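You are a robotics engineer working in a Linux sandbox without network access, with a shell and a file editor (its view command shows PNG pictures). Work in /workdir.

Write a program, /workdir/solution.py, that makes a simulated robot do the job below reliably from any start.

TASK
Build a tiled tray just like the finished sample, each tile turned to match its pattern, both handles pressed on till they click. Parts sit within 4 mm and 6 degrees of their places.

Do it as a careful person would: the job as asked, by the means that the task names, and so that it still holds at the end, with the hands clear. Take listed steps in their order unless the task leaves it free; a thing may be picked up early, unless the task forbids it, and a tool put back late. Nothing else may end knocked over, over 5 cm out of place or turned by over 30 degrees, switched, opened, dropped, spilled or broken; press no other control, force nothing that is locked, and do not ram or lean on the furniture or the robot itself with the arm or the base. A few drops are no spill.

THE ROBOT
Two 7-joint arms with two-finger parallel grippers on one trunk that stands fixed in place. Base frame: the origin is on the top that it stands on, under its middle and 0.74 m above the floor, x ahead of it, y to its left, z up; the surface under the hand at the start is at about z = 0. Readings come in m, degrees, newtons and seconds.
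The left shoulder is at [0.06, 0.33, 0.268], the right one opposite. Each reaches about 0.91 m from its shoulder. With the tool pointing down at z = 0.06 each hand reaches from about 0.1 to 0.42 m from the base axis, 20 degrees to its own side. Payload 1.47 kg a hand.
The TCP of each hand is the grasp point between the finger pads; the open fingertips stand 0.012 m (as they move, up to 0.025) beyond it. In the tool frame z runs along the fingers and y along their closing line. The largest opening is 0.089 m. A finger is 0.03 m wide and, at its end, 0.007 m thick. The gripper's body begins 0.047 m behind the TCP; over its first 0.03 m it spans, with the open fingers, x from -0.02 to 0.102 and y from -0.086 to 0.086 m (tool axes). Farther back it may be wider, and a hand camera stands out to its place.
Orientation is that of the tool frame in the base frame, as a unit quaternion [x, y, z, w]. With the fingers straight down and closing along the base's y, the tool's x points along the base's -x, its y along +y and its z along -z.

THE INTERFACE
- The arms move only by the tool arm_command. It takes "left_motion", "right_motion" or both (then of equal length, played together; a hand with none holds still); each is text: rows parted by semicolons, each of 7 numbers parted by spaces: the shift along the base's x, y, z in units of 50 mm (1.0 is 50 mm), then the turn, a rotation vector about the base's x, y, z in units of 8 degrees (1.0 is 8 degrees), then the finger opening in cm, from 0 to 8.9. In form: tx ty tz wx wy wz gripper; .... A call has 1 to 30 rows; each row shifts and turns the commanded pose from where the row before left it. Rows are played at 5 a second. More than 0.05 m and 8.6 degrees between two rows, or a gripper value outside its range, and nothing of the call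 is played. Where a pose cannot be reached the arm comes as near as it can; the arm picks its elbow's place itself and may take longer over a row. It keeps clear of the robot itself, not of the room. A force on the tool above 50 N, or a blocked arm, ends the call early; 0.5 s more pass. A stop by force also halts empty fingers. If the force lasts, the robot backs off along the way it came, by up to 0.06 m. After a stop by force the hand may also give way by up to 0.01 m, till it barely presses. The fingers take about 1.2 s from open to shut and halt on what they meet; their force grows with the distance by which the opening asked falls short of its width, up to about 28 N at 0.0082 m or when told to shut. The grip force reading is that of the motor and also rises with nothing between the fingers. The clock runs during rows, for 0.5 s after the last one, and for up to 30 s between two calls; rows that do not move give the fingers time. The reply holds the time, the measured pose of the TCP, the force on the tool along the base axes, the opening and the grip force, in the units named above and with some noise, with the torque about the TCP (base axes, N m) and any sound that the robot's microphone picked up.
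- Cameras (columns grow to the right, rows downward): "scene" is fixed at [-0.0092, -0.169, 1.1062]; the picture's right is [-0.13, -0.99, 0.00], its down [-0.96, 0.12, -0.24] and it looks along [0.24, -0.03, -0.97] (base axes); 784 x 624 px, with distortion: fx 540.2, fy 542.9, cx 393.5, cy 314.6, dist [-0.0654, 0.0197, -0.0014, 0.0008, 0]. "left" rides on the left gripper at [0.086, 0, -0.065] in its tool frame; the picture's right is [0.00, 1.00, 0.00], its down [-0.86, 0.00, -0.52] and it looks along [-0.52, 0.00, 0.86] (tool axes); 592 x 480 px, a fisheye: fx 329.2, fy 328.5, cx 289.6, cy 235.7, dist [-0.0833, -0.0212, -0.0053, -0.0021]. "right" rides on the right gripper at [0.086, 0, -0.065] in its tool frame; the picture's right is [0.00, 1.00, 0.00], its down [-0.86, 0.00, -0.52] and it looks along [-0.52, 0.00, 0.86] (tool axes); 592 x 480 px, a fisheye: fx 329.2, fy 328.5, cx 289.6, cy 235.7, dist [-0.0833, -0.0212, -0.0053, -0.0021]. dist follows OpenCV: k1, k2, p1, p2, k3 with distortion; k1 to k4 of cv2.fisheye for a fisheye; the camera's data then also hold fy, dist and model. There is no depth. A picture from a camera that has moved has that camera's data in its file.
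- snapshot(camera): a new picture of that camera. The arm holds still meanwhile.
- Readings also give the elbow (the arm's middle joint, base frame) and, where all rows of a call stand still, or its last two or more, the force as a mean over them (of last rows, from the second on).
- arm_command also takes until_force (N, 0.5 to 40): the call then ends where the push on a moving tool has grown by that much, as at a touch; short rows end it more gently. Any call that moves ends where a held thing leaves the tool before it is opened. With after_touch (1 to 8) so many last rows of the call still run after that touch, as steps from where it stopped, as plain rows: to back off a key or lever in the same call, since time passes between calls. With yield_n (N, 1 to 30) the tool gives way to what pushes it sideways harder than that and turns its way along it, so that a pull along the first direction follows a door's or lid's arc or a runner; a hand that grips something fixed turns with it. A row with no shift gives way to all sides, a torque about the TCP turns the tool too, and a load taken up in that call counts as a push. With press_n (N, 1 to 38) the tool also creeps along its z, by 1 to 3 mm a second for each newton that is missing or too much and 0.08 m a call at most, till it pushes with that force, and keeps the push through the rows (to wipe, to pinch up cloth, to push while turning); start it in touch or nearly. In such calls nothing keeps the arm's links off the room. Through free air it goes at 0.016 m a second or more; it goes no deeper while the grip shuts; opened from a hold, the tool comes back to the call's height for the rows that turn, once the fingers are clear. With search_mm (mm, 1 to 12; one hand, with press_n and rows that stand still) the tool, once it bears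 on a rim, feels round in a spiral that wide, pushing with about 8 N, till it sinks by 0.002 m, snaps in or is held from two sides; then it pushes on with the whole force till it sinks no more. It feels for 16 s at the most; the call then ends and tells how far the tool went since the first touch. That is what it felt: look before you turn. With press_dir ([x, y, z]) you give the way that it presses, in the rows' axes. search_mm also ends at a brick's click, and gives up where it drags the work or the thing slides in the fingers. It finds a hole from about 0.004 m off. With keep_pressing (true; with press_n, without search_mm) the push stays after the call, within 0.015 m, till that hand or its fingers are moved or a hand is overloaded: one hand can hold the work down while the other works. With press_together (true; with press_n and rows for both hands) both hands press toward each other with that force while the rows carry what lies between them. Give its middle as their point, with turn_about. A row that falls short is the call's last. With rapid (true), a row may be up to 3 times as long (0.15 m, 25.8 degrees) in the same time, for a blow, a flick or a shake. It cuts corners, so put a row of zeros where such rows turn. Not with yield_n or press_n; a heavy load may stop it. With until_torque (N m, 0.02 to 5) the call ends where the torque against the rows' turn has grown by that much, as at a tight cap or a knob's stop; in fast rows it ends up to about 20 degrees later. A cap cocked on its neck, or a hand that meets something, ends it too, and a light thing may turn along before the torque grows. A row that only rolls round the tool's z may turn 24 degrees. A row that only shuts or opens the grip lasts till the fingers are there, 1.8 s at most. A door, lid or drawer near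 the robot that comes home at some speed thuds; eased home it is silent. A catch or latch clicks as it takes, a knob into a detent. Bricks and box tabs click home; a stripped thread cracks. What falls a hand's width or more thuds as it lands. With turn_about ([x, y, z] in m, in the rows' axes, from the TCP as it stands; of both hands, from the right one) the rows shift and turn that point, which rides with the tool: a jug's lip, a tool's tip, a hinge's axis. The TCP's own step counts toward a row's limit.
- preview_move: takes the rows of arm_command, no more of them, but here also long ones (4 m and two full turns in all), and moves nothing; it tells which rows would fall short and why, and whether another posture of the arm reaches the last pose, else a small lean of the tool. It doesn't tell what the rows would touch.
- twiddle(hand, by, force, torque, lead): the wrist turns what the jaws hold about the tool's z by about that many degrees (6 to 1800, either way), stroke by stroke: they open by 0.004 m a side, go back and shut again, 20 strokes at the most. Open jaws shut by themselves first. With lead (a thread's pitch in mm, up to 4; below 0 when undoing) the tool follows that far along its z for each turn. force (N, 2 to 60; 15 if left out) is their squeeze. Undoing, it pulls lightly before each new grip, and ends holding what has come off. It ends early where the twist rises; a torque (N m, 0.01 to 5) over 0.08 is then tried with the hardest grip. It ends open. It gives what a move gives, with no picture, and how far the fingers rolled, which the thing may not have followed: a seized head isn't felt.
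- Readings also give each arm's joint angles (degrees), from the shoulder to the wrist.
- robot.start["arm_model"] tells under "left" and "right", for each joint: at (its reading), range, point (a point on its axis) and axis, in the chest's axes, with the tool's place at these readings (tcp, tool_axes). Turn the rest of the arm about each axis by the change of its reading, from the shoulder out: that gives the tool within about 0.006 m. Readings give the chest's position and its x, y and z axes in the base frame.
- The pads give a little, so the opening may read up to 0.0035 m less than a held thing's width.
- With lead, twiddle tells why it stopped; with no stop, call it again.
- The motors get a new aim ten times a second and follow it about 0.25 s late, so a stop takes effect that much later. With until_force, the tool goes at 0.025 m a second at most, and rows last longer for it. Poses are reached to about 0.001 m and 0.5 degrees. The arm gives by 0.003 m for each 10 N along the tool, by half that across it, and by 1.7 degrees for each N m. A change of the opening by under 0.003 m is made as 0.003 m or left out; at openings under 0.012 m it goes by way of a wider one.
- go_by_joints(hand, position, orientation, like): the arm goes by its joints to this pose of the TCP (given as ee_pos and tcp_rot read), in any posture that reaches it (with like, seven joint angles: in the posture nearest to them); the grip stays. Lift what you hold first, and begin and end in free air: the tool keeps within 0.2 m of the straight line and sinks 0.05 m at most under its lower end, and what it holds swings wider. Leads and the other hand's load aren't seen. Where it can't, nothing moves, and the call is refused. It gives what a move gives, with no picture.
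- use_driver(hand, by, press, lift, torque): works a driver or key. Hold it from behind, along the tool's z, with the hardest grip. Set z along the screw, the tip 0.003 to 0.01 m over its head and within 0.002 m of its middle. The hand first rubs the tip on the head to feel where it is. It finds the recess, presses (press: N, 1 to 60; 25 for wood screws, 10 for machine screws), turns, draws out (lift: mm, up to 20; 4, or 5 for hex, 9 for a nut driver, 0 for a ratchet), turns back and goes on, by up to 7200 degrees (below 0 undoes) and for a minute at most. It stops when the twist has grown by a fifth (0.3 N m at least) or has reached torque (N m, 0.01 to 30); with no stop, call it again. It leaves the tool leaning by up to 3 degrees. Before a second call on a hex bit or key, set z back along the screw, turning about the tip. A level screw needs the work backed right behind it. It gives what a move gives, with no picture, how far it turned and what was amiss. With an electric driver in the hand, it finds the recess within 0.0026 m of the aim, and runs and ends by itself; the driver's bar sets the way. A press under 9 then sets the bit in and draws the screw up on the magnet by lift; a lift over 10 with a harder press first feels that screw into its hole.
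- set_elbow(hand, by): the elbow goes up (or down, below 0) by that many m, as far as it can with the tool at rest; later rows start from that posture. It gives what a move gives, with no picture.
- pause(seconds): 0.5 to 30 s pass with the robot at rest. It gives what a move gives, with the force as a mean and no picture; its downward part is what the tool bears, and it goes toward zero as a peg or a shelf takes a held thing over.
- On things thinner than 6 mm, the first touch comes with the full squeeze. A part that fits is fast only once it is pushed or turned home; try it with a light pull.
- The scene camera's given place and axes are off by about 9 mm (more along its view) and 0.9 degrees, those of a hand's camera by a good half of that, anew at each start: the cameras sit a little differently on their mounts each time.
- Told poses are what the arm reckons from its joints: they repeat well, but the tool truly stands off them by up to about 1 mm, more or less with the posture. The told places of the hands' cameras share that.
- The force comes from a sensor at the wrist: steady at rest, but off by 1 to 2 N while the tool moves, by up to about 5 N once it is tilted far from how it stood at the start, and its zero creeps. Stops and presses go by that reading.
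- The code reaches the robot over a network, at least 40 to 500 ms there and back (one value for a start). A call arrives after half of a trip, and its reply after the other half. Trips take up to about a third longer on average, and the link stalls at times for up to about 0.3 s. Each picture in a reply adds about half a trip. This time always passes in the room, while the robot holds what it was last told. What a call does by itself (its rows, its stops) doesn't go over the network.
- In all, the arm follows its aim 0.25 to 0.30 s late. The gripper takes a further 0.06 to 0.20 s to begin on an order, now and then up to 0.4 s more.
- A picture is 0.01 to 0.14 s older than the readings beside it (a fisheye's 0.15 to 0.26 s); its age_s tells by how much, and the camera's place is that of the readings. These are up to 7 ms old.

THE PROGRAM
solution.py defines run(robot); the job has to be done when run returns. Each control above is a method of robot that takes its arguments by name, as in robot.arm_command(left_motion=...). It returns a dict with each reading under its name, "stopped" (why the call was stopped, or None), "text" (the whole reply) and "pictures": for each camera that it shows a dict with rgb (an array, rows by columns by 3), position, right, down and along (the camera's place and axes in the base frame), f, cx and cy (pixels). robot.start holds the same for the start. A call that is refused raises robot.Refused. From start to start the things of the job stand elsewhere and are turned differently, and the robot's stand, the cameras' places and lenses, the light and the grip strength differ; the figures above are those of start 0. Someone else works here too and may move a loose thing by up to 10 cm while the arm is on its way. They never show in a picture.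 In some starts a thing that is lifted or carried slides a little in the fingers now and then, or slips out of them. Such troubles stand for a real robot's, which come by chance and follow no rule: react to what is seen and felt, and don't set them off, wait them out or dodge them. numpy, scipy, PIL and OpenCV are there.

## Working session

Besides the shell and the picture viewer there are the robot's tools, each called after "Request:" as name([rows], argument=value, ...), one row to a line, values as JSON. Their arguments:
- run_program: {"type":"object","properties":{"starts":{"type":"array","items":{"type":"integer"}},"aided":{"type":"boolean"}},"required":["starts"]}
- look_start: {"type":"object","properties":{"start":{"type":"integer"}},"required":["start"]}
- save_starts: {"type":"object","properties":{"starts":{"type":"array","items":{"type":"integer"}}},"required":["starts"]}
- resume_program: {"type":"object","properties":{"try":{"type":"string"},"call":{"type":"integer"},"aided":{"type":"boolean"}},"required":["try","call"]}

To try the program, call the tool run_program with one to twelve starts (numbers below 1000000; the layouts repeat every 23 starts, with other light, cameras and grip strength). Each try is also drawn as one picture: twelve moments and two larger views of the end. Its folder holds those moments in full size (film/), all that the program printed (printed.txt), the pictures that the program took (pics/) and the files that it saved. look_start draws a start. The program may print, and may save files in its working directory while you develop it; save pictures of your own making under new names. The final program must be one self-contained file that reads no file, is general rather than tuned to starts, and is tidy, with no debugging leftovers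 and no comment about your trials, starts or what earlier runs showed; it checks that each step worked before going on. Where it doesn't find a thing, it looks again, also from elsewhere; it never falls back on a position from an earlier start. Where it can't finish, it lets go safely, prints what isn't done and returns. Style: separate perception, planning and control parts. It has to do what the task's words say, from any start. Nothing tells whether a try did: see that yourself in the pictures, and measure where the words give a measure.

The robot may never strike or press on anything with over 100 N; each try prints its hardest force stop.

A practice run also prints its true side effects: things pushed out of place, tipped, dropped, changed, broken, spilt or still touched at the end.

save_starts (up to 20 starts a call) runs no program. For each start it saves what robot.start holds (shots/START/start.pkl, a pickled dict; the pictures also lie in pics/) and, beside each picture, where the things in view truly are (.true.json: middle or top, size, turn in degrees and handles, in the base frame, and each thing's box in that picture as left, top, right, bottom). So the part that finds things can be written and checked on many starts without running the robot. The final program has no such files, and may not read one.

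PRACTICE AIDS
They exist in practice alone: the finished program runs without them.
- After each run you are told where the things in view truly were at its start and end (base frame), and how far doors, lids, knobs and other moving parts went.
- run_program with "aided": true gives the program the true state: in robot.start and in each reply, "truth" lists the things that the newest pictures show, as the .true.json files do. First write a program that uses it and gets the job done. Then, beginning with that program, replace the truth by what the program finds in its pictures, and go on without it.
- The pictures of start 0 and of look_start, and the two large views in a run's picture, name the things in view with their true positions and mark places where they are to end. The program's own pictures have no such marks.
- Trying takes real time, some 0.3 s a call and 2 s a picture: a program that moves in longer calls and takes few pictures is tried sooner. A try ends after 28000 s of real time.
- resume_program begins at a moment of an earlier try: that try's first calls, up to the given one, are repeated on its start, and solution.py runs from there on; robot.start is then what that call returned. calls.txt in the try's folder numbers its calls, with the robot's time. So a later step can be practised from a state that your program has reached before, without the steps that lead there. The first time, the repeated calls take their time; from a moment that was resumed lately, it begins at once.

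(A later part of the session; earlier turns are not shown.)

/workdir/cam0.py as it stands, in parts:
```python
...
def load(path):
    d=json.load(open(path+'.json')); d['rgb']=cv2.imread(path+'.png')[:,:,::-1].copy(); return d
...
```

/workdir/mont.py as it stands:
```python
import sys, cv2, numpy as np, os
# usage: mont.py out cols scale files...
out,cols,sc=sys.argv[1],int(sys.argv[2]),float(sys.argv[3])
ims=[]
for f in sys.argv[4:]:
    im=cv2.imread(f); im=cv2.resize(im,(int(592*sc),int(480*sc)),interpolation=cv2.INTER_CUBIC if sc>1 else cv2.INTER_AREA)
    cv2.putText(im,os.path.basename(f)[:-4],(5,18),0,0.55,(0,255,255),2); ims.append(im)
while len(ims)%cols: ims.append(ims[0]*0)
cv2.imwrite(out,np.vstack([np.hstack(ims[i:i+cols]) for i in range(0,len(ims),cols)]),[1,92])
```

View /workdir/view/right.jpg

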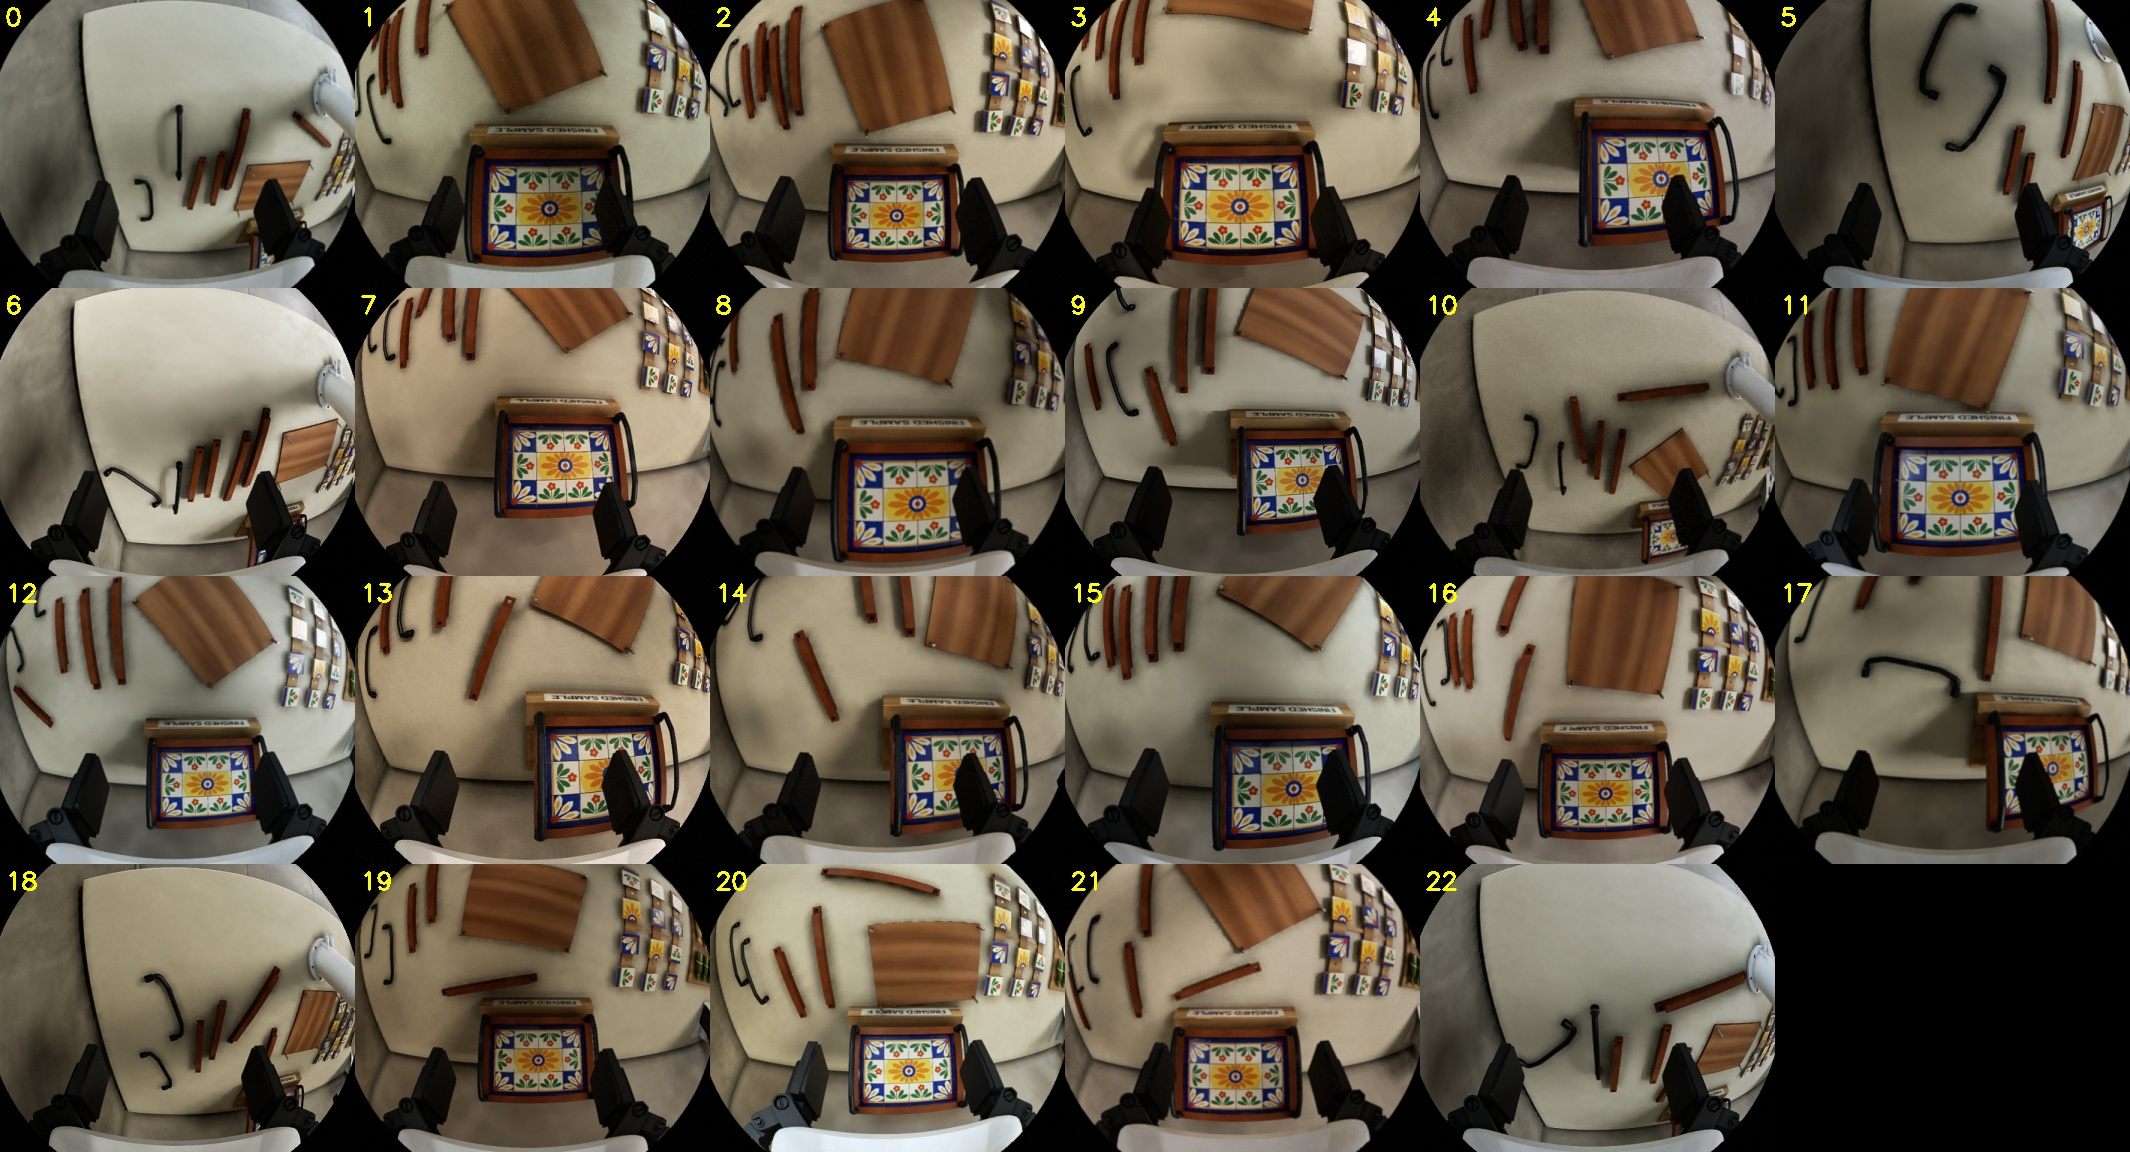

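View /workdir/view/left.jpg

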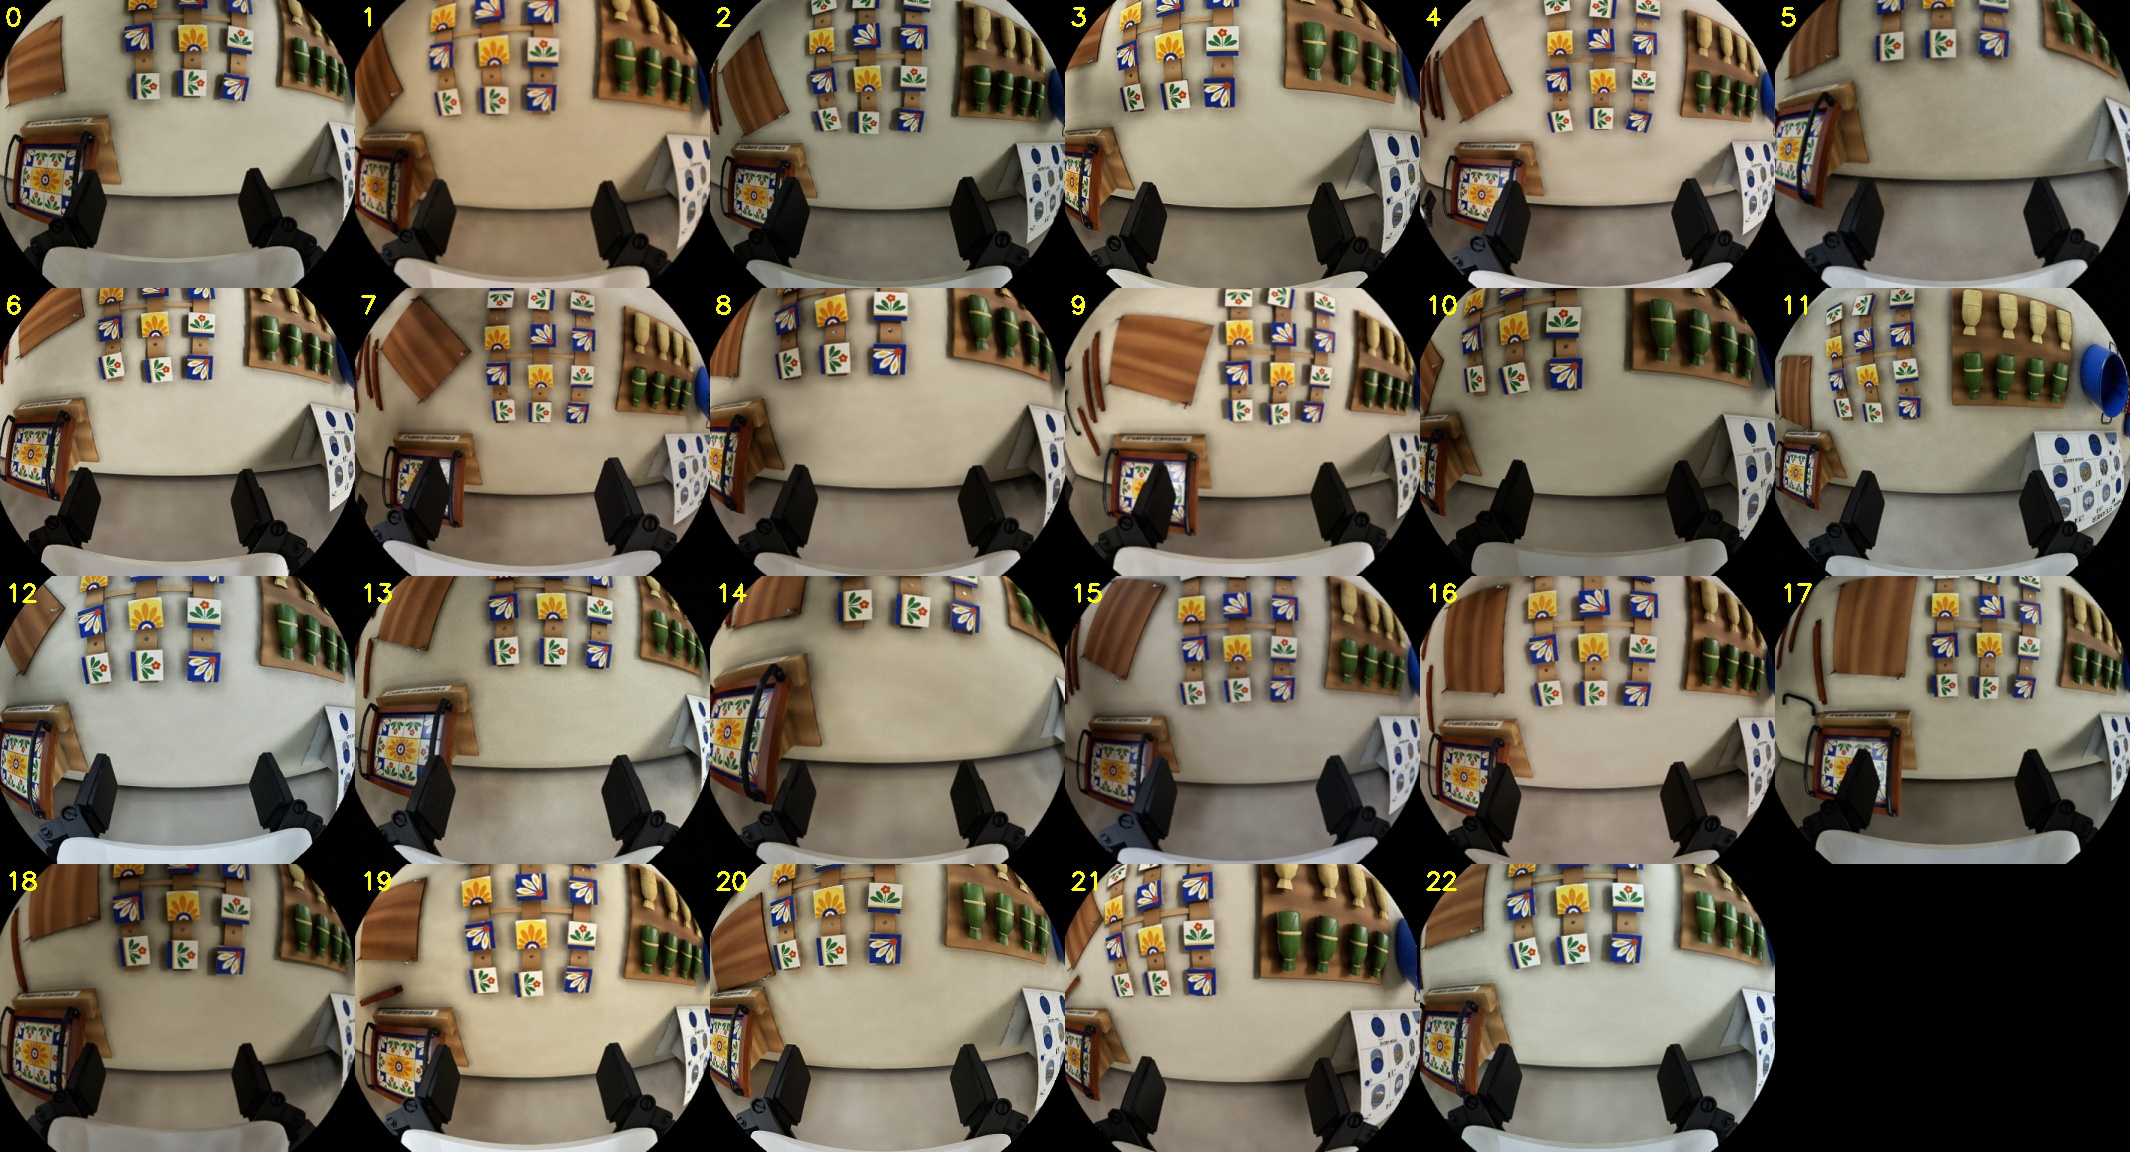

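```bash
mkdir -p /workdir/src; cd /workdir; cat > src/a_base.py <<'E'
"""Builds the tiled tray: long rails, twelve tiles, short rails, two handles.

The file has five parts: geometry, what is known of the parts, perception, planning and control.
Lengths are in metres and angles in radians unless a name says otherwise. Poses are 4 x 4 matrices.
"""
import functools
import itertools

import cv2
import numpy as np
from scipy.optimize import least_squares
from scipy.spatial.transform import Rotation

# ======================================================================================
# Geometry
# ======================================================================================

MM = 0.001
DEG = np.pi / 180
X, Y, Z = np.eye(3)


def pose(position=(0, 0, 0), rotvec=(0, 0, 0)):
    matrix = np.eye(4)
    matrix[:3, :3] = cv2.Rodrigues(np.array(rotvec, float))[0]
    matrix[:3, 3] = position
    return matrix


def shift(x=0.0, y=0.0, z=0.0):
    return pose((x, y, z))


def turn(axis, angle):
    return pose(rotvec=axis * angle)


def flat_pose(x, y, z, yaw):
    return pose((x, y, z), (0, 0, yaw))


def inverse(matrix):
    result = np.eye(4)
    result[:3, :3] = matrix[:3, :3].T
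    result[:3, 3] = -matrix[:3, :3].T @ matrix[:3, 3]
    return result


def apply(matrix, points):
    return np.asarray(points, float) @ matrix[:3, :3].T + matrix[:3, 3]


def rotvec_of(matrix):
    return Rotation.from_matrix(matrix[:3, :3]).as_rotvec()


def yaw_of(matrix):
    return np.arctan2(matrix[1, 0], matrix[0, 0])


def tilt_of(matrix):
    return np.arccos(np.clip(matrix[2, 2], -1, 1))


def wrap(angle, period=2 * np.pi):
    return (angle + period / 2) % period - period / 2


def norm(vectors):
    return np.linalg.norm(vectors, axis=-1)


def unit(vectors):
    return vectors / np.maximum(norm(vectors), 1e-12)[..., None]


def gap_between(a, b):
    """Distance and angle from pose a to pose b."""
    return norm(a[:3, 3] - b[:3, 3]), norm(rotvec_of(inverse(a) @ b))


def blend(a, b, share):
    """The pose that lies that share of the straight way from a to b."""
    result = pose(rotvec=share * rotvec_of(b @ inverse(a))) @ a
    result[:3, 3] = a[:3, 3] + share * (b[:3, 3] - a[:3, 3])
    return result


def tool_pose(position, yaw, pitch=0.0):
    """Tool pointing down with its camera facing along yaw; pitch turns the camera's gaze downward."""
    return pose(position, (0, 0, yaw)) @ turn(Y, pitch + np.pi)


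def grid(xs, ys, z=0.0):
    return np.stack(np.broadcast_arrays(np.asarray(xs)[:, None], np.asarray(ys)[None, :], z), -1)


E
cat > proto.py <<'E'
import sys; exec(open('/workdir/src/a_base.py').read())
import pickle
np.set_printoptions(precision=2,suppress=True,linewidth=160)
BLUE,GOLD,WHITE,RED,GREEN,ORANGE,YELLOW=(.04,.12,.62),(.92,.66,.14),(.92,.92,.88),(.78,.16,.08),(.13,.42,.17),(.88,.45,.08),(.95,.80,.22)
def petal(x,y,deg,start,end,half,sh=(.55,.85,.7)):
    a=deg*DEG; d=np.array([np.cos(a),np.sin(a)]); n=np.array([-d[1],d[0]])
    return [np.array([x,y])+d*(start+(end-start)*s)+n*half*w for s,w in [(0,0),(sh[0],1),(sh[1],sh[2]),(1,0),(sh[1],-sh[2]),(sh[0],-1)]]
def disc(x,y,r): 
    a=np.linspace(0,2*np.pi,72,endpoint=False); return np.c_[x+r*np.cos(a),y+r*np.sin(a)]
def band(x0,x1,y0,y1): return [(x0,y0),(x1,y0),(x1,y1),(x0,y1)]
P0=dict(border=[17,13.7,10.5,.6, 70,2.5,25,4.7, 38,2.5,26,4.7, -14.5,4.4,3.2,2.4,0, .55,.85,.7],
        corner=[17,13.7,13,6.2, 33,4,40,6, 15,31,2.8, 41, .55,.85,.7,13],
        flower=[50,13,8,4, 8,44,5.5, 26,38,5.5, 52,29,5, 78,25.5,3.8,.55,.85,.7])
def shapes(kind,p):
    if kind=='border':
        sh=p[17:20]
        s=[(WHITE,band(-30,30,-30,30)),(GOLD,band(p[1],30,-30,30)),(BLUE,band(p[0],30,-30,30)),(GREEN,band(-10,p[2],-p[3],p[3]))]
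        for sg in(1,-1):
            s+=[(GREEN,petal(p[2],0,180+sg*p[4],*p[5:8],sh)),(GREEN,petal(p[2],0,180+sg*p[8],*p[9:12],sh))]
        s+=[(RED,disc(p[12]+p[13]*np.sin(k*72*DEG+p[16]),-p[13]*np.cos(k*72*DEG+p[16]),p[14])) for k in range(5)]+[(GOLD,disc(p[12],0,p[15]))]
    if kind=='corner':
        sh=p[12:15]
        s=[(BLUE,band(-30,30,-30,30)),(GOLD,band(p[1],p[0],-30,p[0])),(GOLD,band(-30,p[0],p[1],p[0]))]
        for k in(-1,0,1): s+=[(WHITE,petal(p[15],p[15],225+k*p[4],p[5],p[6] if k else p[11],p[7],sh)),(GOLD,petal(p[15],p[15],225+k*p[4],*p[8:11],sh))]
        s+=[(RED,disc(p[2],p[2],p[3]))]
    if kind=='flower':
        sh=p[16:19]
        s=[(WHITE,band(-30,30,-30,30)),(YELLOW,disc(25,0,p[0])),(ORANGE,petal(25,0,180,*p[4:7],sh))]
        for sg in(1,-1):
            for i in(7,10,13): s+=[(ORANGE,petal(25,0,180+sg*p[i],p[4],p[i+1],p[i+2],sh))]
        s+=[(BLUE,disc(25,0,p[1])),(WHITE,disc(25,0,p[2])),(RED,disc(25,0,p[3]))]
    return s
def render(kind,p,k=10):
    im=np.zeros((50*k,50*k,3),'f4')
    for c,poly in shapes(kind,p):
        cv2.fillPoly(im,[np.round(((np.array(poly)[:,::-1]+25)*k-.5)*16).astype('i4')],c,shift=4)
    return cv2.resize(im,(100,100),interpolation=cv2.INTER_AREA)   # [ix,iy]
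M0=pose((.08625,0,-.0647))@turn(Y,-31.13*DEG)@turn(Z,90*DEG)
class View:
    def __init__(s,c,tcp):
        s.c=c; s.rgb=c['rgb'].astype('f4')/255
        R=Rotation.from_matrix(np.array([c['right'],c['down'],c['along']]).T).as_matrix()
        s.tool=np.eye(4); s.tool[:3,:3]=R@M0[:3,:3].T; s.tool[:3,3]=tcp; s.mount=M0
        s.off=c['position']-(s.tool@M0)[:3,3]
    def cam(s): return s.tool@s.mount
    def project(s,P,mount=None):
        c=s.c; Q=apply(inverse(s.tool@(s.mount if mount is None else mount)),P); r=np.hypot(Q[...,0],Q[...,1])+1e-12; t=np.minimum(np.arctan2(r,Q[...,2]),1.25); k=c['dist']
        g=t*(1+k[0]*t**2+k[1]*t**4+k[2]*t**6+k[3]*t**8)/r
        return np.stack([c['cx']+c['f']*Q[...,0]*g,c['cy']+c['fy']*Q[...,1]*g],-1)
    def sample(s,P,interp=cv2.INTER_LINEAR):
        uv=s.project(P).astype('f4'); return cv2.remap(s.rgb,uv[...,0],uv[...,1],interp),uv
G=grid(np.arange(100)*.5-24.75,np.arange(100)*.5-24.75)*MM
def fit(v,tm,T,dofs=(0,1,5)):
    for blur in (6,4,2,1.2,1.2,1.2,1.2):
        d=norm(v.cam()[:3,3]-T[:3,3]); b0=d/329*2000*.9
        t=cv2.GaussianBlur(tm,(0,0),np.hypot(b0,blur),borderType=cv2.BORDER_REPLICATE)
        I,uv=v.sample(apply(T,G)); I=cv2.GaussianBlur(I,(0,0),blur,borderType=cv2.BORDER_REPLICATE)
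        m=np.zeros((100,100),bool); m[5:-5,5:-5]=1
        B=np.c_[t[m],np.ones(m.sum()),G[m][:,:2]]; A=np.linalg.lstsq(B,I[m],rcond=None)[0]; r=I[m]-B@A
        gx,gy=[g[m]@A[:3]/.0005 for g in np.gradient(t,axis=(0,1))]
        p=G[m]; dd=p-apply(inverse(T),v.cam()[:3,3]); J=[]
        for k in dofs:
            vel=np.tile(np.eye(3)[k],(len(p),1)) if k<3 else np.cross(np.eye(3)[k-3],p)
            sft=vel[:,:2]-vel[:,2:]*dd[:,:2]/dd[:,2:]
            j=-(gx*sft[:,:1]+gy*sft[:,1:]); j=j-B@np.linalg.lstsq(B,j,rcond=None)[0]; J.append(j.ravel())
        x=np.zeros(6); x[list(dofs)]=np.linalg.lstsq(np.array(J).T,r.ravel(),rcond=None)[0]
        T=T@pose(x[:3],x[3:])
    return T,1-r.var(0).sum()/I[m].var(0).sum()
def search(v,tm,T):
    xs=np.arange(-45,45.1,2.5)*MM; I,_=v.sample(apply(T,grid(xs,xs))); 
    r=cv2.matchTemplate(I,cv2.resize(tm,(20,20),interpolation=cv2.INTER_AREA),cv2.TM_CCOEFF_NORMED); i,j=np.unravel_index(r.argmax(),r.shape)
    return T@shift(xs[i]+.02375,xs[j]+.02375)
def views_of(path,h='right'):
    L=pickle.load(open(path,'rb')); return [View(b[2],a[4][h+'_ee_pos']) for a,b in zip(L,L[1:]) if b[0]=='snap' and b[1]==h]
if __name__=='__main__':
    import json
    V=views_of('runs/004_start0/log.pkl'); print(np.array([v.off for v in V[:20]]).T*1000)
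    TM={k:render(k,p) for k,p in P0.items()}
    th=[t for t in json.load(open('shots/0/pics/000_scene.true.json'))['things'] if 'tile' in t['name']]
    offs={'border':90,'corner':90,'flower':0}
    tiles=[(t['name'].split()[0],flat_pose(*t['centre'][:2],.017,(t['yaw']+offs[t['name'].split()[0]])*DEG)) for t in th]
    mount=M0
    for rnd in range(3):
        obs=[]
        for i,v in enumerate(V[:17]):
            v.mount=mount
            for j,(k,T) in enumerate(tiles):
                uv=v.project(apply(T,G[::33,::33]))
                if uv[...,1].min()<15 or uv[...,1].max()>400 or norm(uv-[290,236]).max()>270: continue
                if ((uv[...,1]>270)&(abs(uv[...,0]-290)>105)).any(): continue
                T2,sc=fit(v,TM[k],search(v,TM[k],T))
                if sc>.8: obs.append((i,j,v.project(T2[:3,3]),sc,yaw_of(T2)))
        def res(x):
            m=M0@pose(x[:3],x[3:6]); P=np.c_[x[7:].reshape(-1,2),np.full(12,.017+x[6])]
            return np.concatenate([V[i].project(P[j],m)-uv for i,j,uv,sc,_ in obs])
        r=least_squares(res,np.r_[np.zeros(7),np.array([T[:2,3] for k,T in tiles]).ravel()],x_scale=.001,loss='soft_l1',f_scale=.5)
        mount=M0@pose(r.x[:3],r.x[3:6]); print(len(obs),np.mean([o[3] for o in obs]),'rms',np.sqrt(np.mean(r.fun**2)),r.x[:3]*1000,r.x[3:6]/DEG,'dz',r.x[6]*1000)
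    d=(r.x[7:].reshape(-1,2)-[t['centre'][:2] for t in th])*1000; print(d.T,d.mean(0))
    f=r.fun.reshape(-1,2)
    for i in range(17):
        m=[n for n,o in enumerate(obs) if o[0]==i]
        if m: print(i,len(m),f[m].mean(0),f[m].std(0))
    pickle.dump((mount,r.x,[(k,flat_pose(*r.x[7+2*j:9+2*j],.017+r.x[6],np.median([o[4] for o in obs if o[1]==j]))) for j,(k,T) in enumerate(tiles)]),open('cal4.pkl','wb'))
E
python3 proto.py
```

```text
[[-2.66 -2.3  -2.44 -2.24 -2.59 -2.48 -2.36 -2.51 -2.48 -2.4  -1.94 -2.25 -2.64 -2.29 -2.47 -2.49 -2.4  -2.73 -2.39 -2.26]
 [ 0.05  0.16  0.49  0.14  0.35  0.43  0.35  0.49  0.58  0.1   0.37  0.41  0.27  0.08  0.24  0.21  0.21  0.49  0.51  0.09]
 [ 0.1   0.18  0.08  0.29 -0.12 -0.04 -0.2   0.03  0.39  0.08  0.03  0.    0.11  0.07  0.22  0.1   0.1   0.05 -0.02  0.35]]
67 0.9099230743958616 rms 0.2206809736862439 [-8.42  0.19 -0.54] [-0.1  -0.27 -0.25] dz 0.22730448605390982
67 0.912687843988622 rms 0.2231569447679828 [-8.46  0.07 -0.31] [-0.12 -0.25 -0.21] dz 0.0849450117216653
67 0.9116231207164713 rms 0.22217197289736967 [-8.46  0.07 -0.31] [-0.12 -0.25 -0.21] dz 0.08871355714762891
[[-0.53  0.39 -0.79 -0.96 -1.68  0.21 -0.3  -1.22  0.12  1.42 -0.87 -0.01]
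 [-0.43 -1.24  1.43 -0.13  0.09  0.32  0.03 -0.31 -0.86  0.51  2.33 -0.03]] [-0.35  0.14]
0 8 [0.01 0.06] [0.1  0.06]
1 7 [ 0.39 -0.21] [0.11 0.18]
2 1 [0.23 0.22] [0. 0.]
3 3 [-0.14 -0.03] [0.2 0.1]
4 4 [-0.16  0.25] [0.16 0.26]
5 2 [-0.08  0.25] [0.01 0.04]
6 1 [ 0.37 -0.33] [0. 0.]
7 3 [ 0.06 -0.08] [0.21 0.06]
8 2 [ 0.11 -0.15] [0.14 0.12]
9 8 [-0.06  0.15] [0.13 0.08]
10 5 [ 0.19 -0.11] [0.13 0.18]
11 6 [0.2  0.11] [0.1  0.19]
12 8 [-0.3  -0.06] [0.11 0.06]
13 6 [-0.12 -0.03] [0.13 0.17]
14 1 [-0.35 -0.27] [0. 0.]
15 1 [-0.26  0.08] [0. 0.]
16 1 [-0.35 -0.04] [0. 0.]
```

```bash
cd /workdir; cat > t6.py <<'E'
from proto import *
V=views_of('runs/004_start0/log.pkl'); mount,x,tiles=pickle.load(open('cal4.pkl','rb'))
for v in V: v.mount=mount
out=[];PP={}
for vi,j in [(14,0),(15,6),(16,4)]:
    v=V[vi];k,T=tiles[j]; T,sc=fit(v,render(k,P0[k]),T)
    # outline from gradients
    xs=np.arange(-30,30,.1)*MM; I,_=v.sample(apply(T,grid(xs+.00005,xs+.00005)),cv2.INTER_CUBIC)
    e=[]
    for ax in(0,1):
        g=(np.gradient(I,axis=ax)**2).sum(-1)**.5; g=g[:,100:500].mean(1) if ax==0 else g[100:500].mean(0)
        e+=[(xs[30+g[30:70].argmax()]*1000+.05),(xs[530+g[530:570].argmax()]*1000+.05)]
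    print(k,sc,np.array(e))
    I1,_=v.sample(apply(T,G),cv2.INTER_CUBIC); m=np.zeros((100,100),bool);m[3:-3,3:-3]=1
    def res(p):
        t=cv2.GaussianBlur(render(k,p,20),(0,0),.9); B=np.c_[t[m],np.ones(m.sum()),G[m][:,:2]]; return (I1[m]-B@np.linalg.lstsq(B,I1[m],rcond=None)[0]).ravel()
    p=np.array(P0[k],float); st=np.where(abs(p)<1,.02,.15)
    for it in range(10):
        J=np.array([(res(p+st*d)-res(p-st*d))/2 for d in np.eye(len(p))]).T; p=p-st*np.linalg.solve(J.T@J+np.eye(len(p))*1e-3,J.T@res(p))
    print(p.round(2).tolist(),np.std(res(p))); PP[k]=p
    R=np.zeros_like(I);R[50:550,50:550]=cv2.resize(render(k,p),(500,500))
    out.append(np.vstack([I[::-1,::-1]*1.5,R[::-1,::-1]]))
cv2.imwrite('view/a.jpg',np.hstack(out)[:,:,::-1]*255)
pickle.dump(PP,open('pp.pkl','wb'))
E
python3 t6.py;  P=runs/004_start0/pics; python3 mont.py view/b.jpg 4 .85 $P/{052,054,057,059,062,065,068,070,072,075,077,080,082,085,087}_right.png
```

```text
corner 0.9619953147710695 [-24.15  24.95 -24.15  24.55]
[16.81, 13.7, 12.83, 5.99, 32.25, 5.36, 39.04, 5.81, 14.94, 30.78, 2.49, 39.05, 0.54, 0.84, 0.85, 13.34] 0.0231621482861291
flower 0.9492567895618012 [-24.85  24.45 -24.85  24.65]
[49.01, 13.02, 7.77, 4.1, 8.4, 44.21, 5.26, 25.01, 38.0, 4.66, 50.0, 28.94, 3.83, 74.92, 25.92, 3.59, 0.52, 0.84, 0.84] 0.020110349368729488
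border 0.8254847558317245 [-23.55  25.75 -24.75  24.55]
[17.66, 14.4, 11.0, 0.42, 66.07, 3.42, 24.8, 3.78, 32.86, 3.34, 24.69, 3.7, -12.95, 4.48, 2.87, 2.47, -0.0, 0.52, 0.84, 0.87] 0.03836062931854255[ WARN:0@4.809] global loadsave.cpp:1063 imwrite_ Unsupported depth image for selected encoder is fallbacked to CV_8U.
```

View /workdir/view/a.jpg

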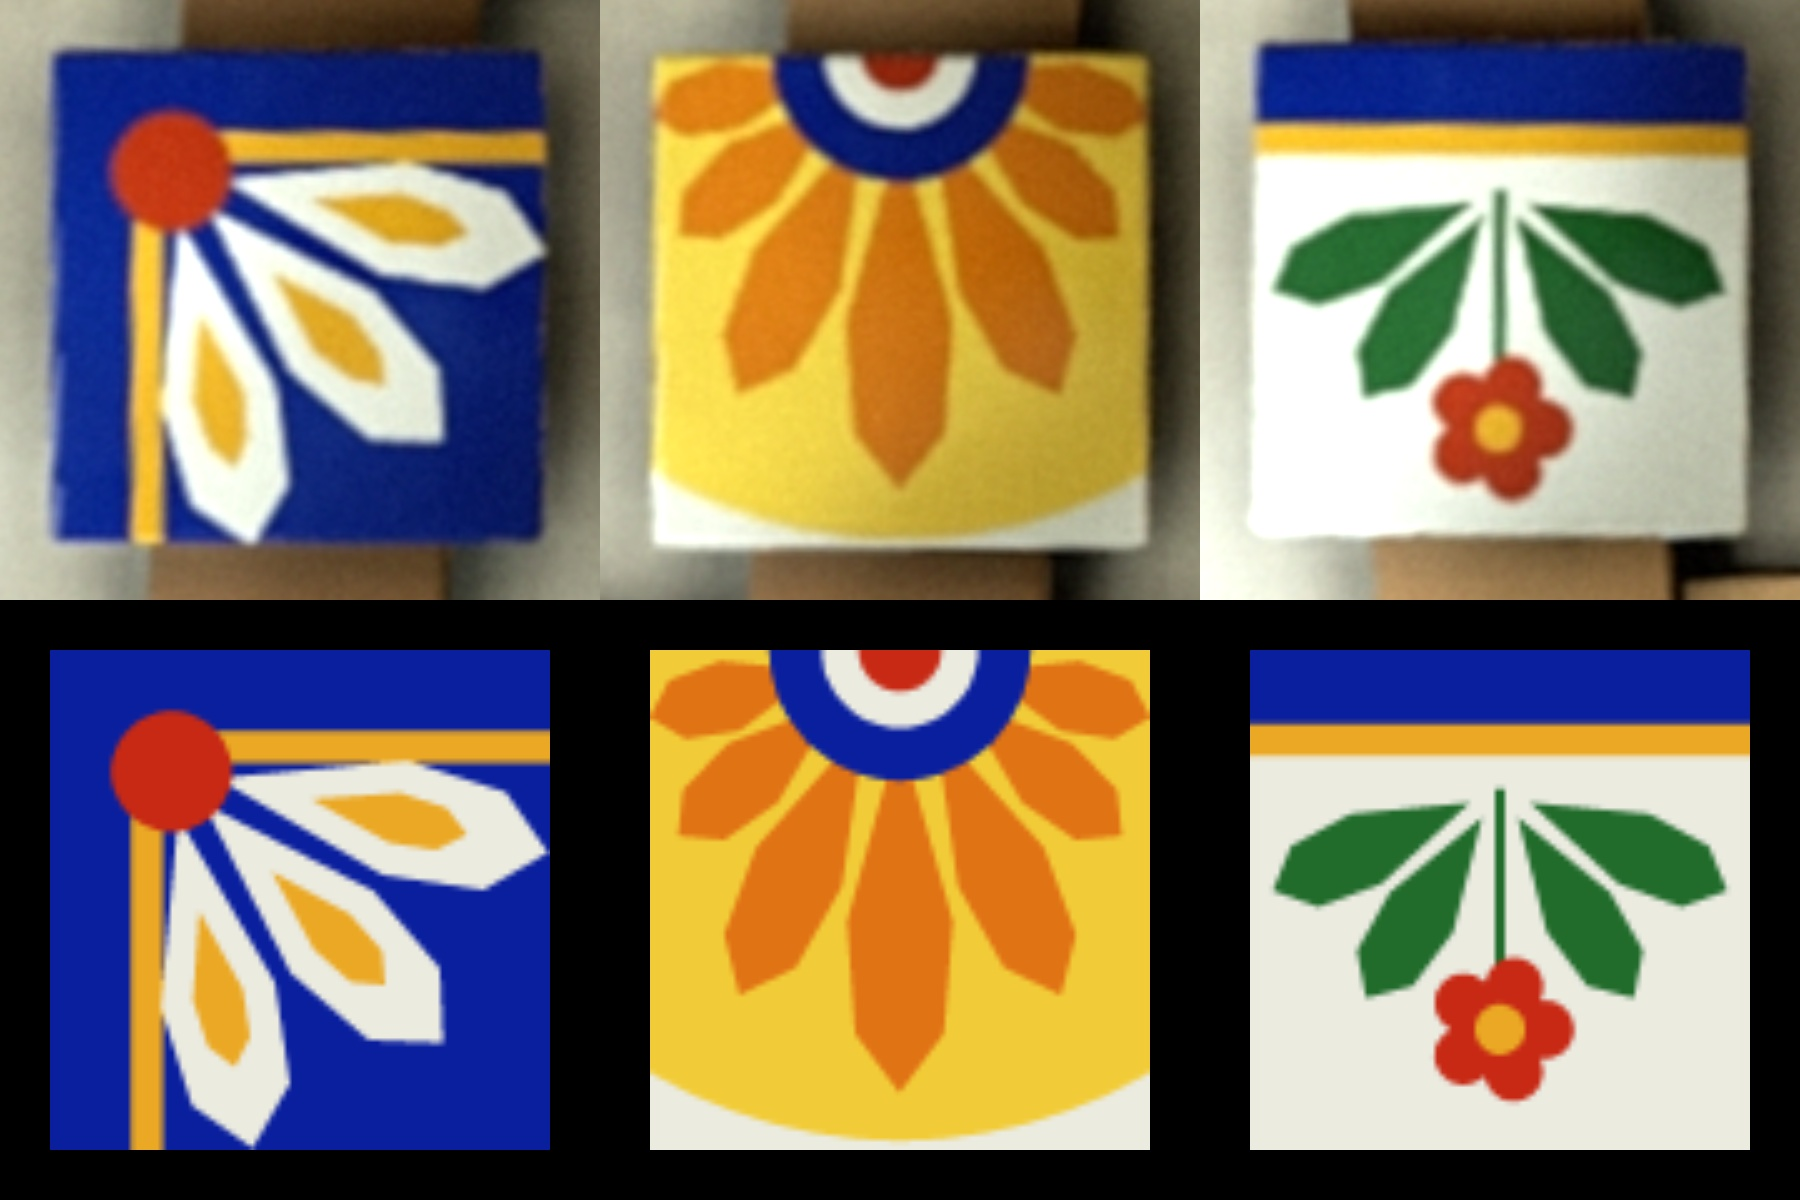

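View /workdir/view/b.jpg

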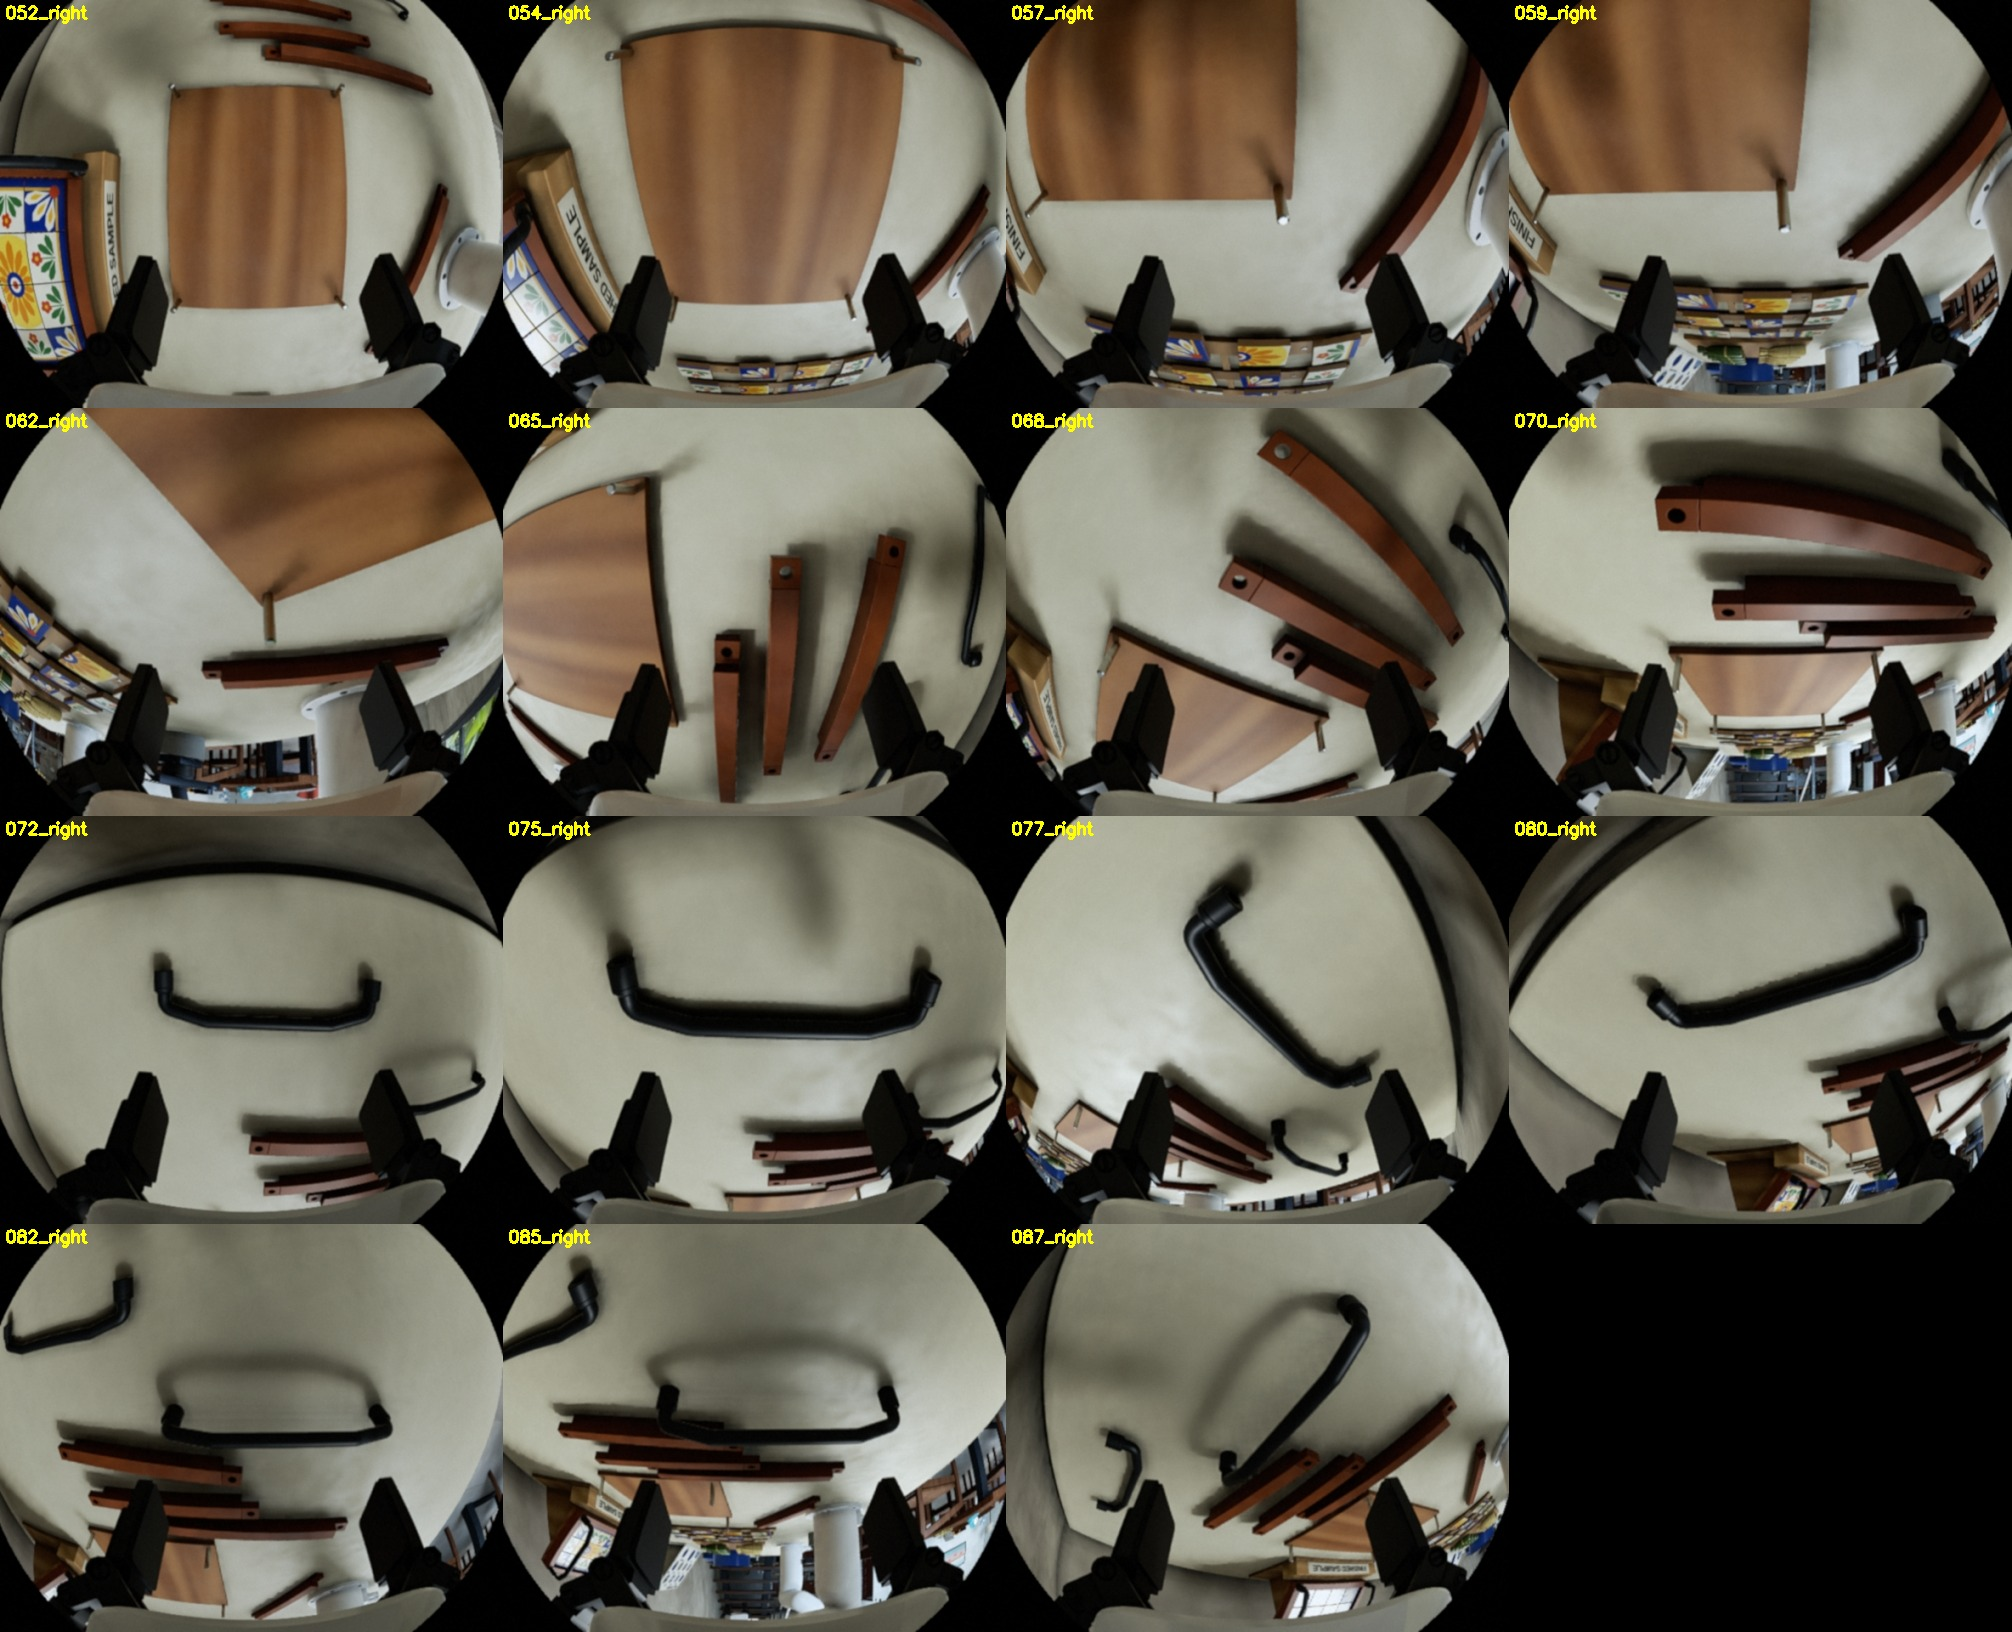

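```bash
cd /workdir; cat > t7.py <<'E'
from proto import *
V=views_of('runs/004_start0/log.pkl'); mount,x,tiles=pickle.load(open('cal4.pkl','rb'))
for v in V: v.mount=mount
V=V[17:]
def show(v,T,w,h,k,name):
    xs=(np.arange(int(w*k))+.5)/k-w/2; ys=h/2-(np.arange(int(h*k))+.5)/k
    P=np.stack(np.broadcast_arrays(xs[None]*MM,ys[:,None]*MM,0),-1)
    I,_=v.sample(apply(T,P),cv2.INTER_CUBIC); I=(np.clip(I,0,1)**.6*255).astype('u1')[:,:,::-1].copy()
    for a in range(-150,151,10):
        u=int((a+w/2)*k); cv2.line(I,(u,0),(u,5000),(255,255,0),1); cv2.putText(I,str(a),(u+2,12),0,.4,(0,0,255))
        u=int((h/2-a)*k); cv2.line(I,(0,u),(5000,u),(255,255,0),1); cv2.putText(I,str(a),(2,u-2),0,.4,(0,0,255))
    cv2.putText(I,name,(40,35),0,.6,(0,255,255),2)
    return I
a=show(V[9],flat_pose(.415,-.80,.006,0),200,70,10,'lying')
b=show(V[8],flat_pose(.415,-.80,.006,0),200,70,10,'lying')
c=show(V[5],flat_pose(.32,-.63,.02,0),200,40,10,'short')
cv2.imwrite('view/a.jpg',np.vstack([a,b,c]))
def tri(obs):
    return least_squares(lambda p:np.concatenate([V[i].project(p)-np.array(uv) for i,uv in obs]),[.3,-.5,0.]).x
B=flat_pose(.368,-.434,0,91*DEG)
ims=[show(V[i],B@shift(.1095,.0845,z),50,50,10,'corner z %d'%(z*1000)) for i,z in[(2,.006),(2,.008),(3,.008),(4,.008)]]
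ims2=[show(V[i],B@shift(.1095,.0845,.02)@turn(Z,a*DEG)@turn(X,90*DEG),50,50,10,'pin') for i,a in[(2,-90),(3,-90),(4,-30)]]+[show(V[5],flat_pose(.35,-.597,.01,0),50,50,10,'long')]
cv2.imwrite('view/b.jpg',np.vstack([np.hstack(ims),np.hstack(ims2)]))
E
python3 t7.py
```

```text
(no output)
```

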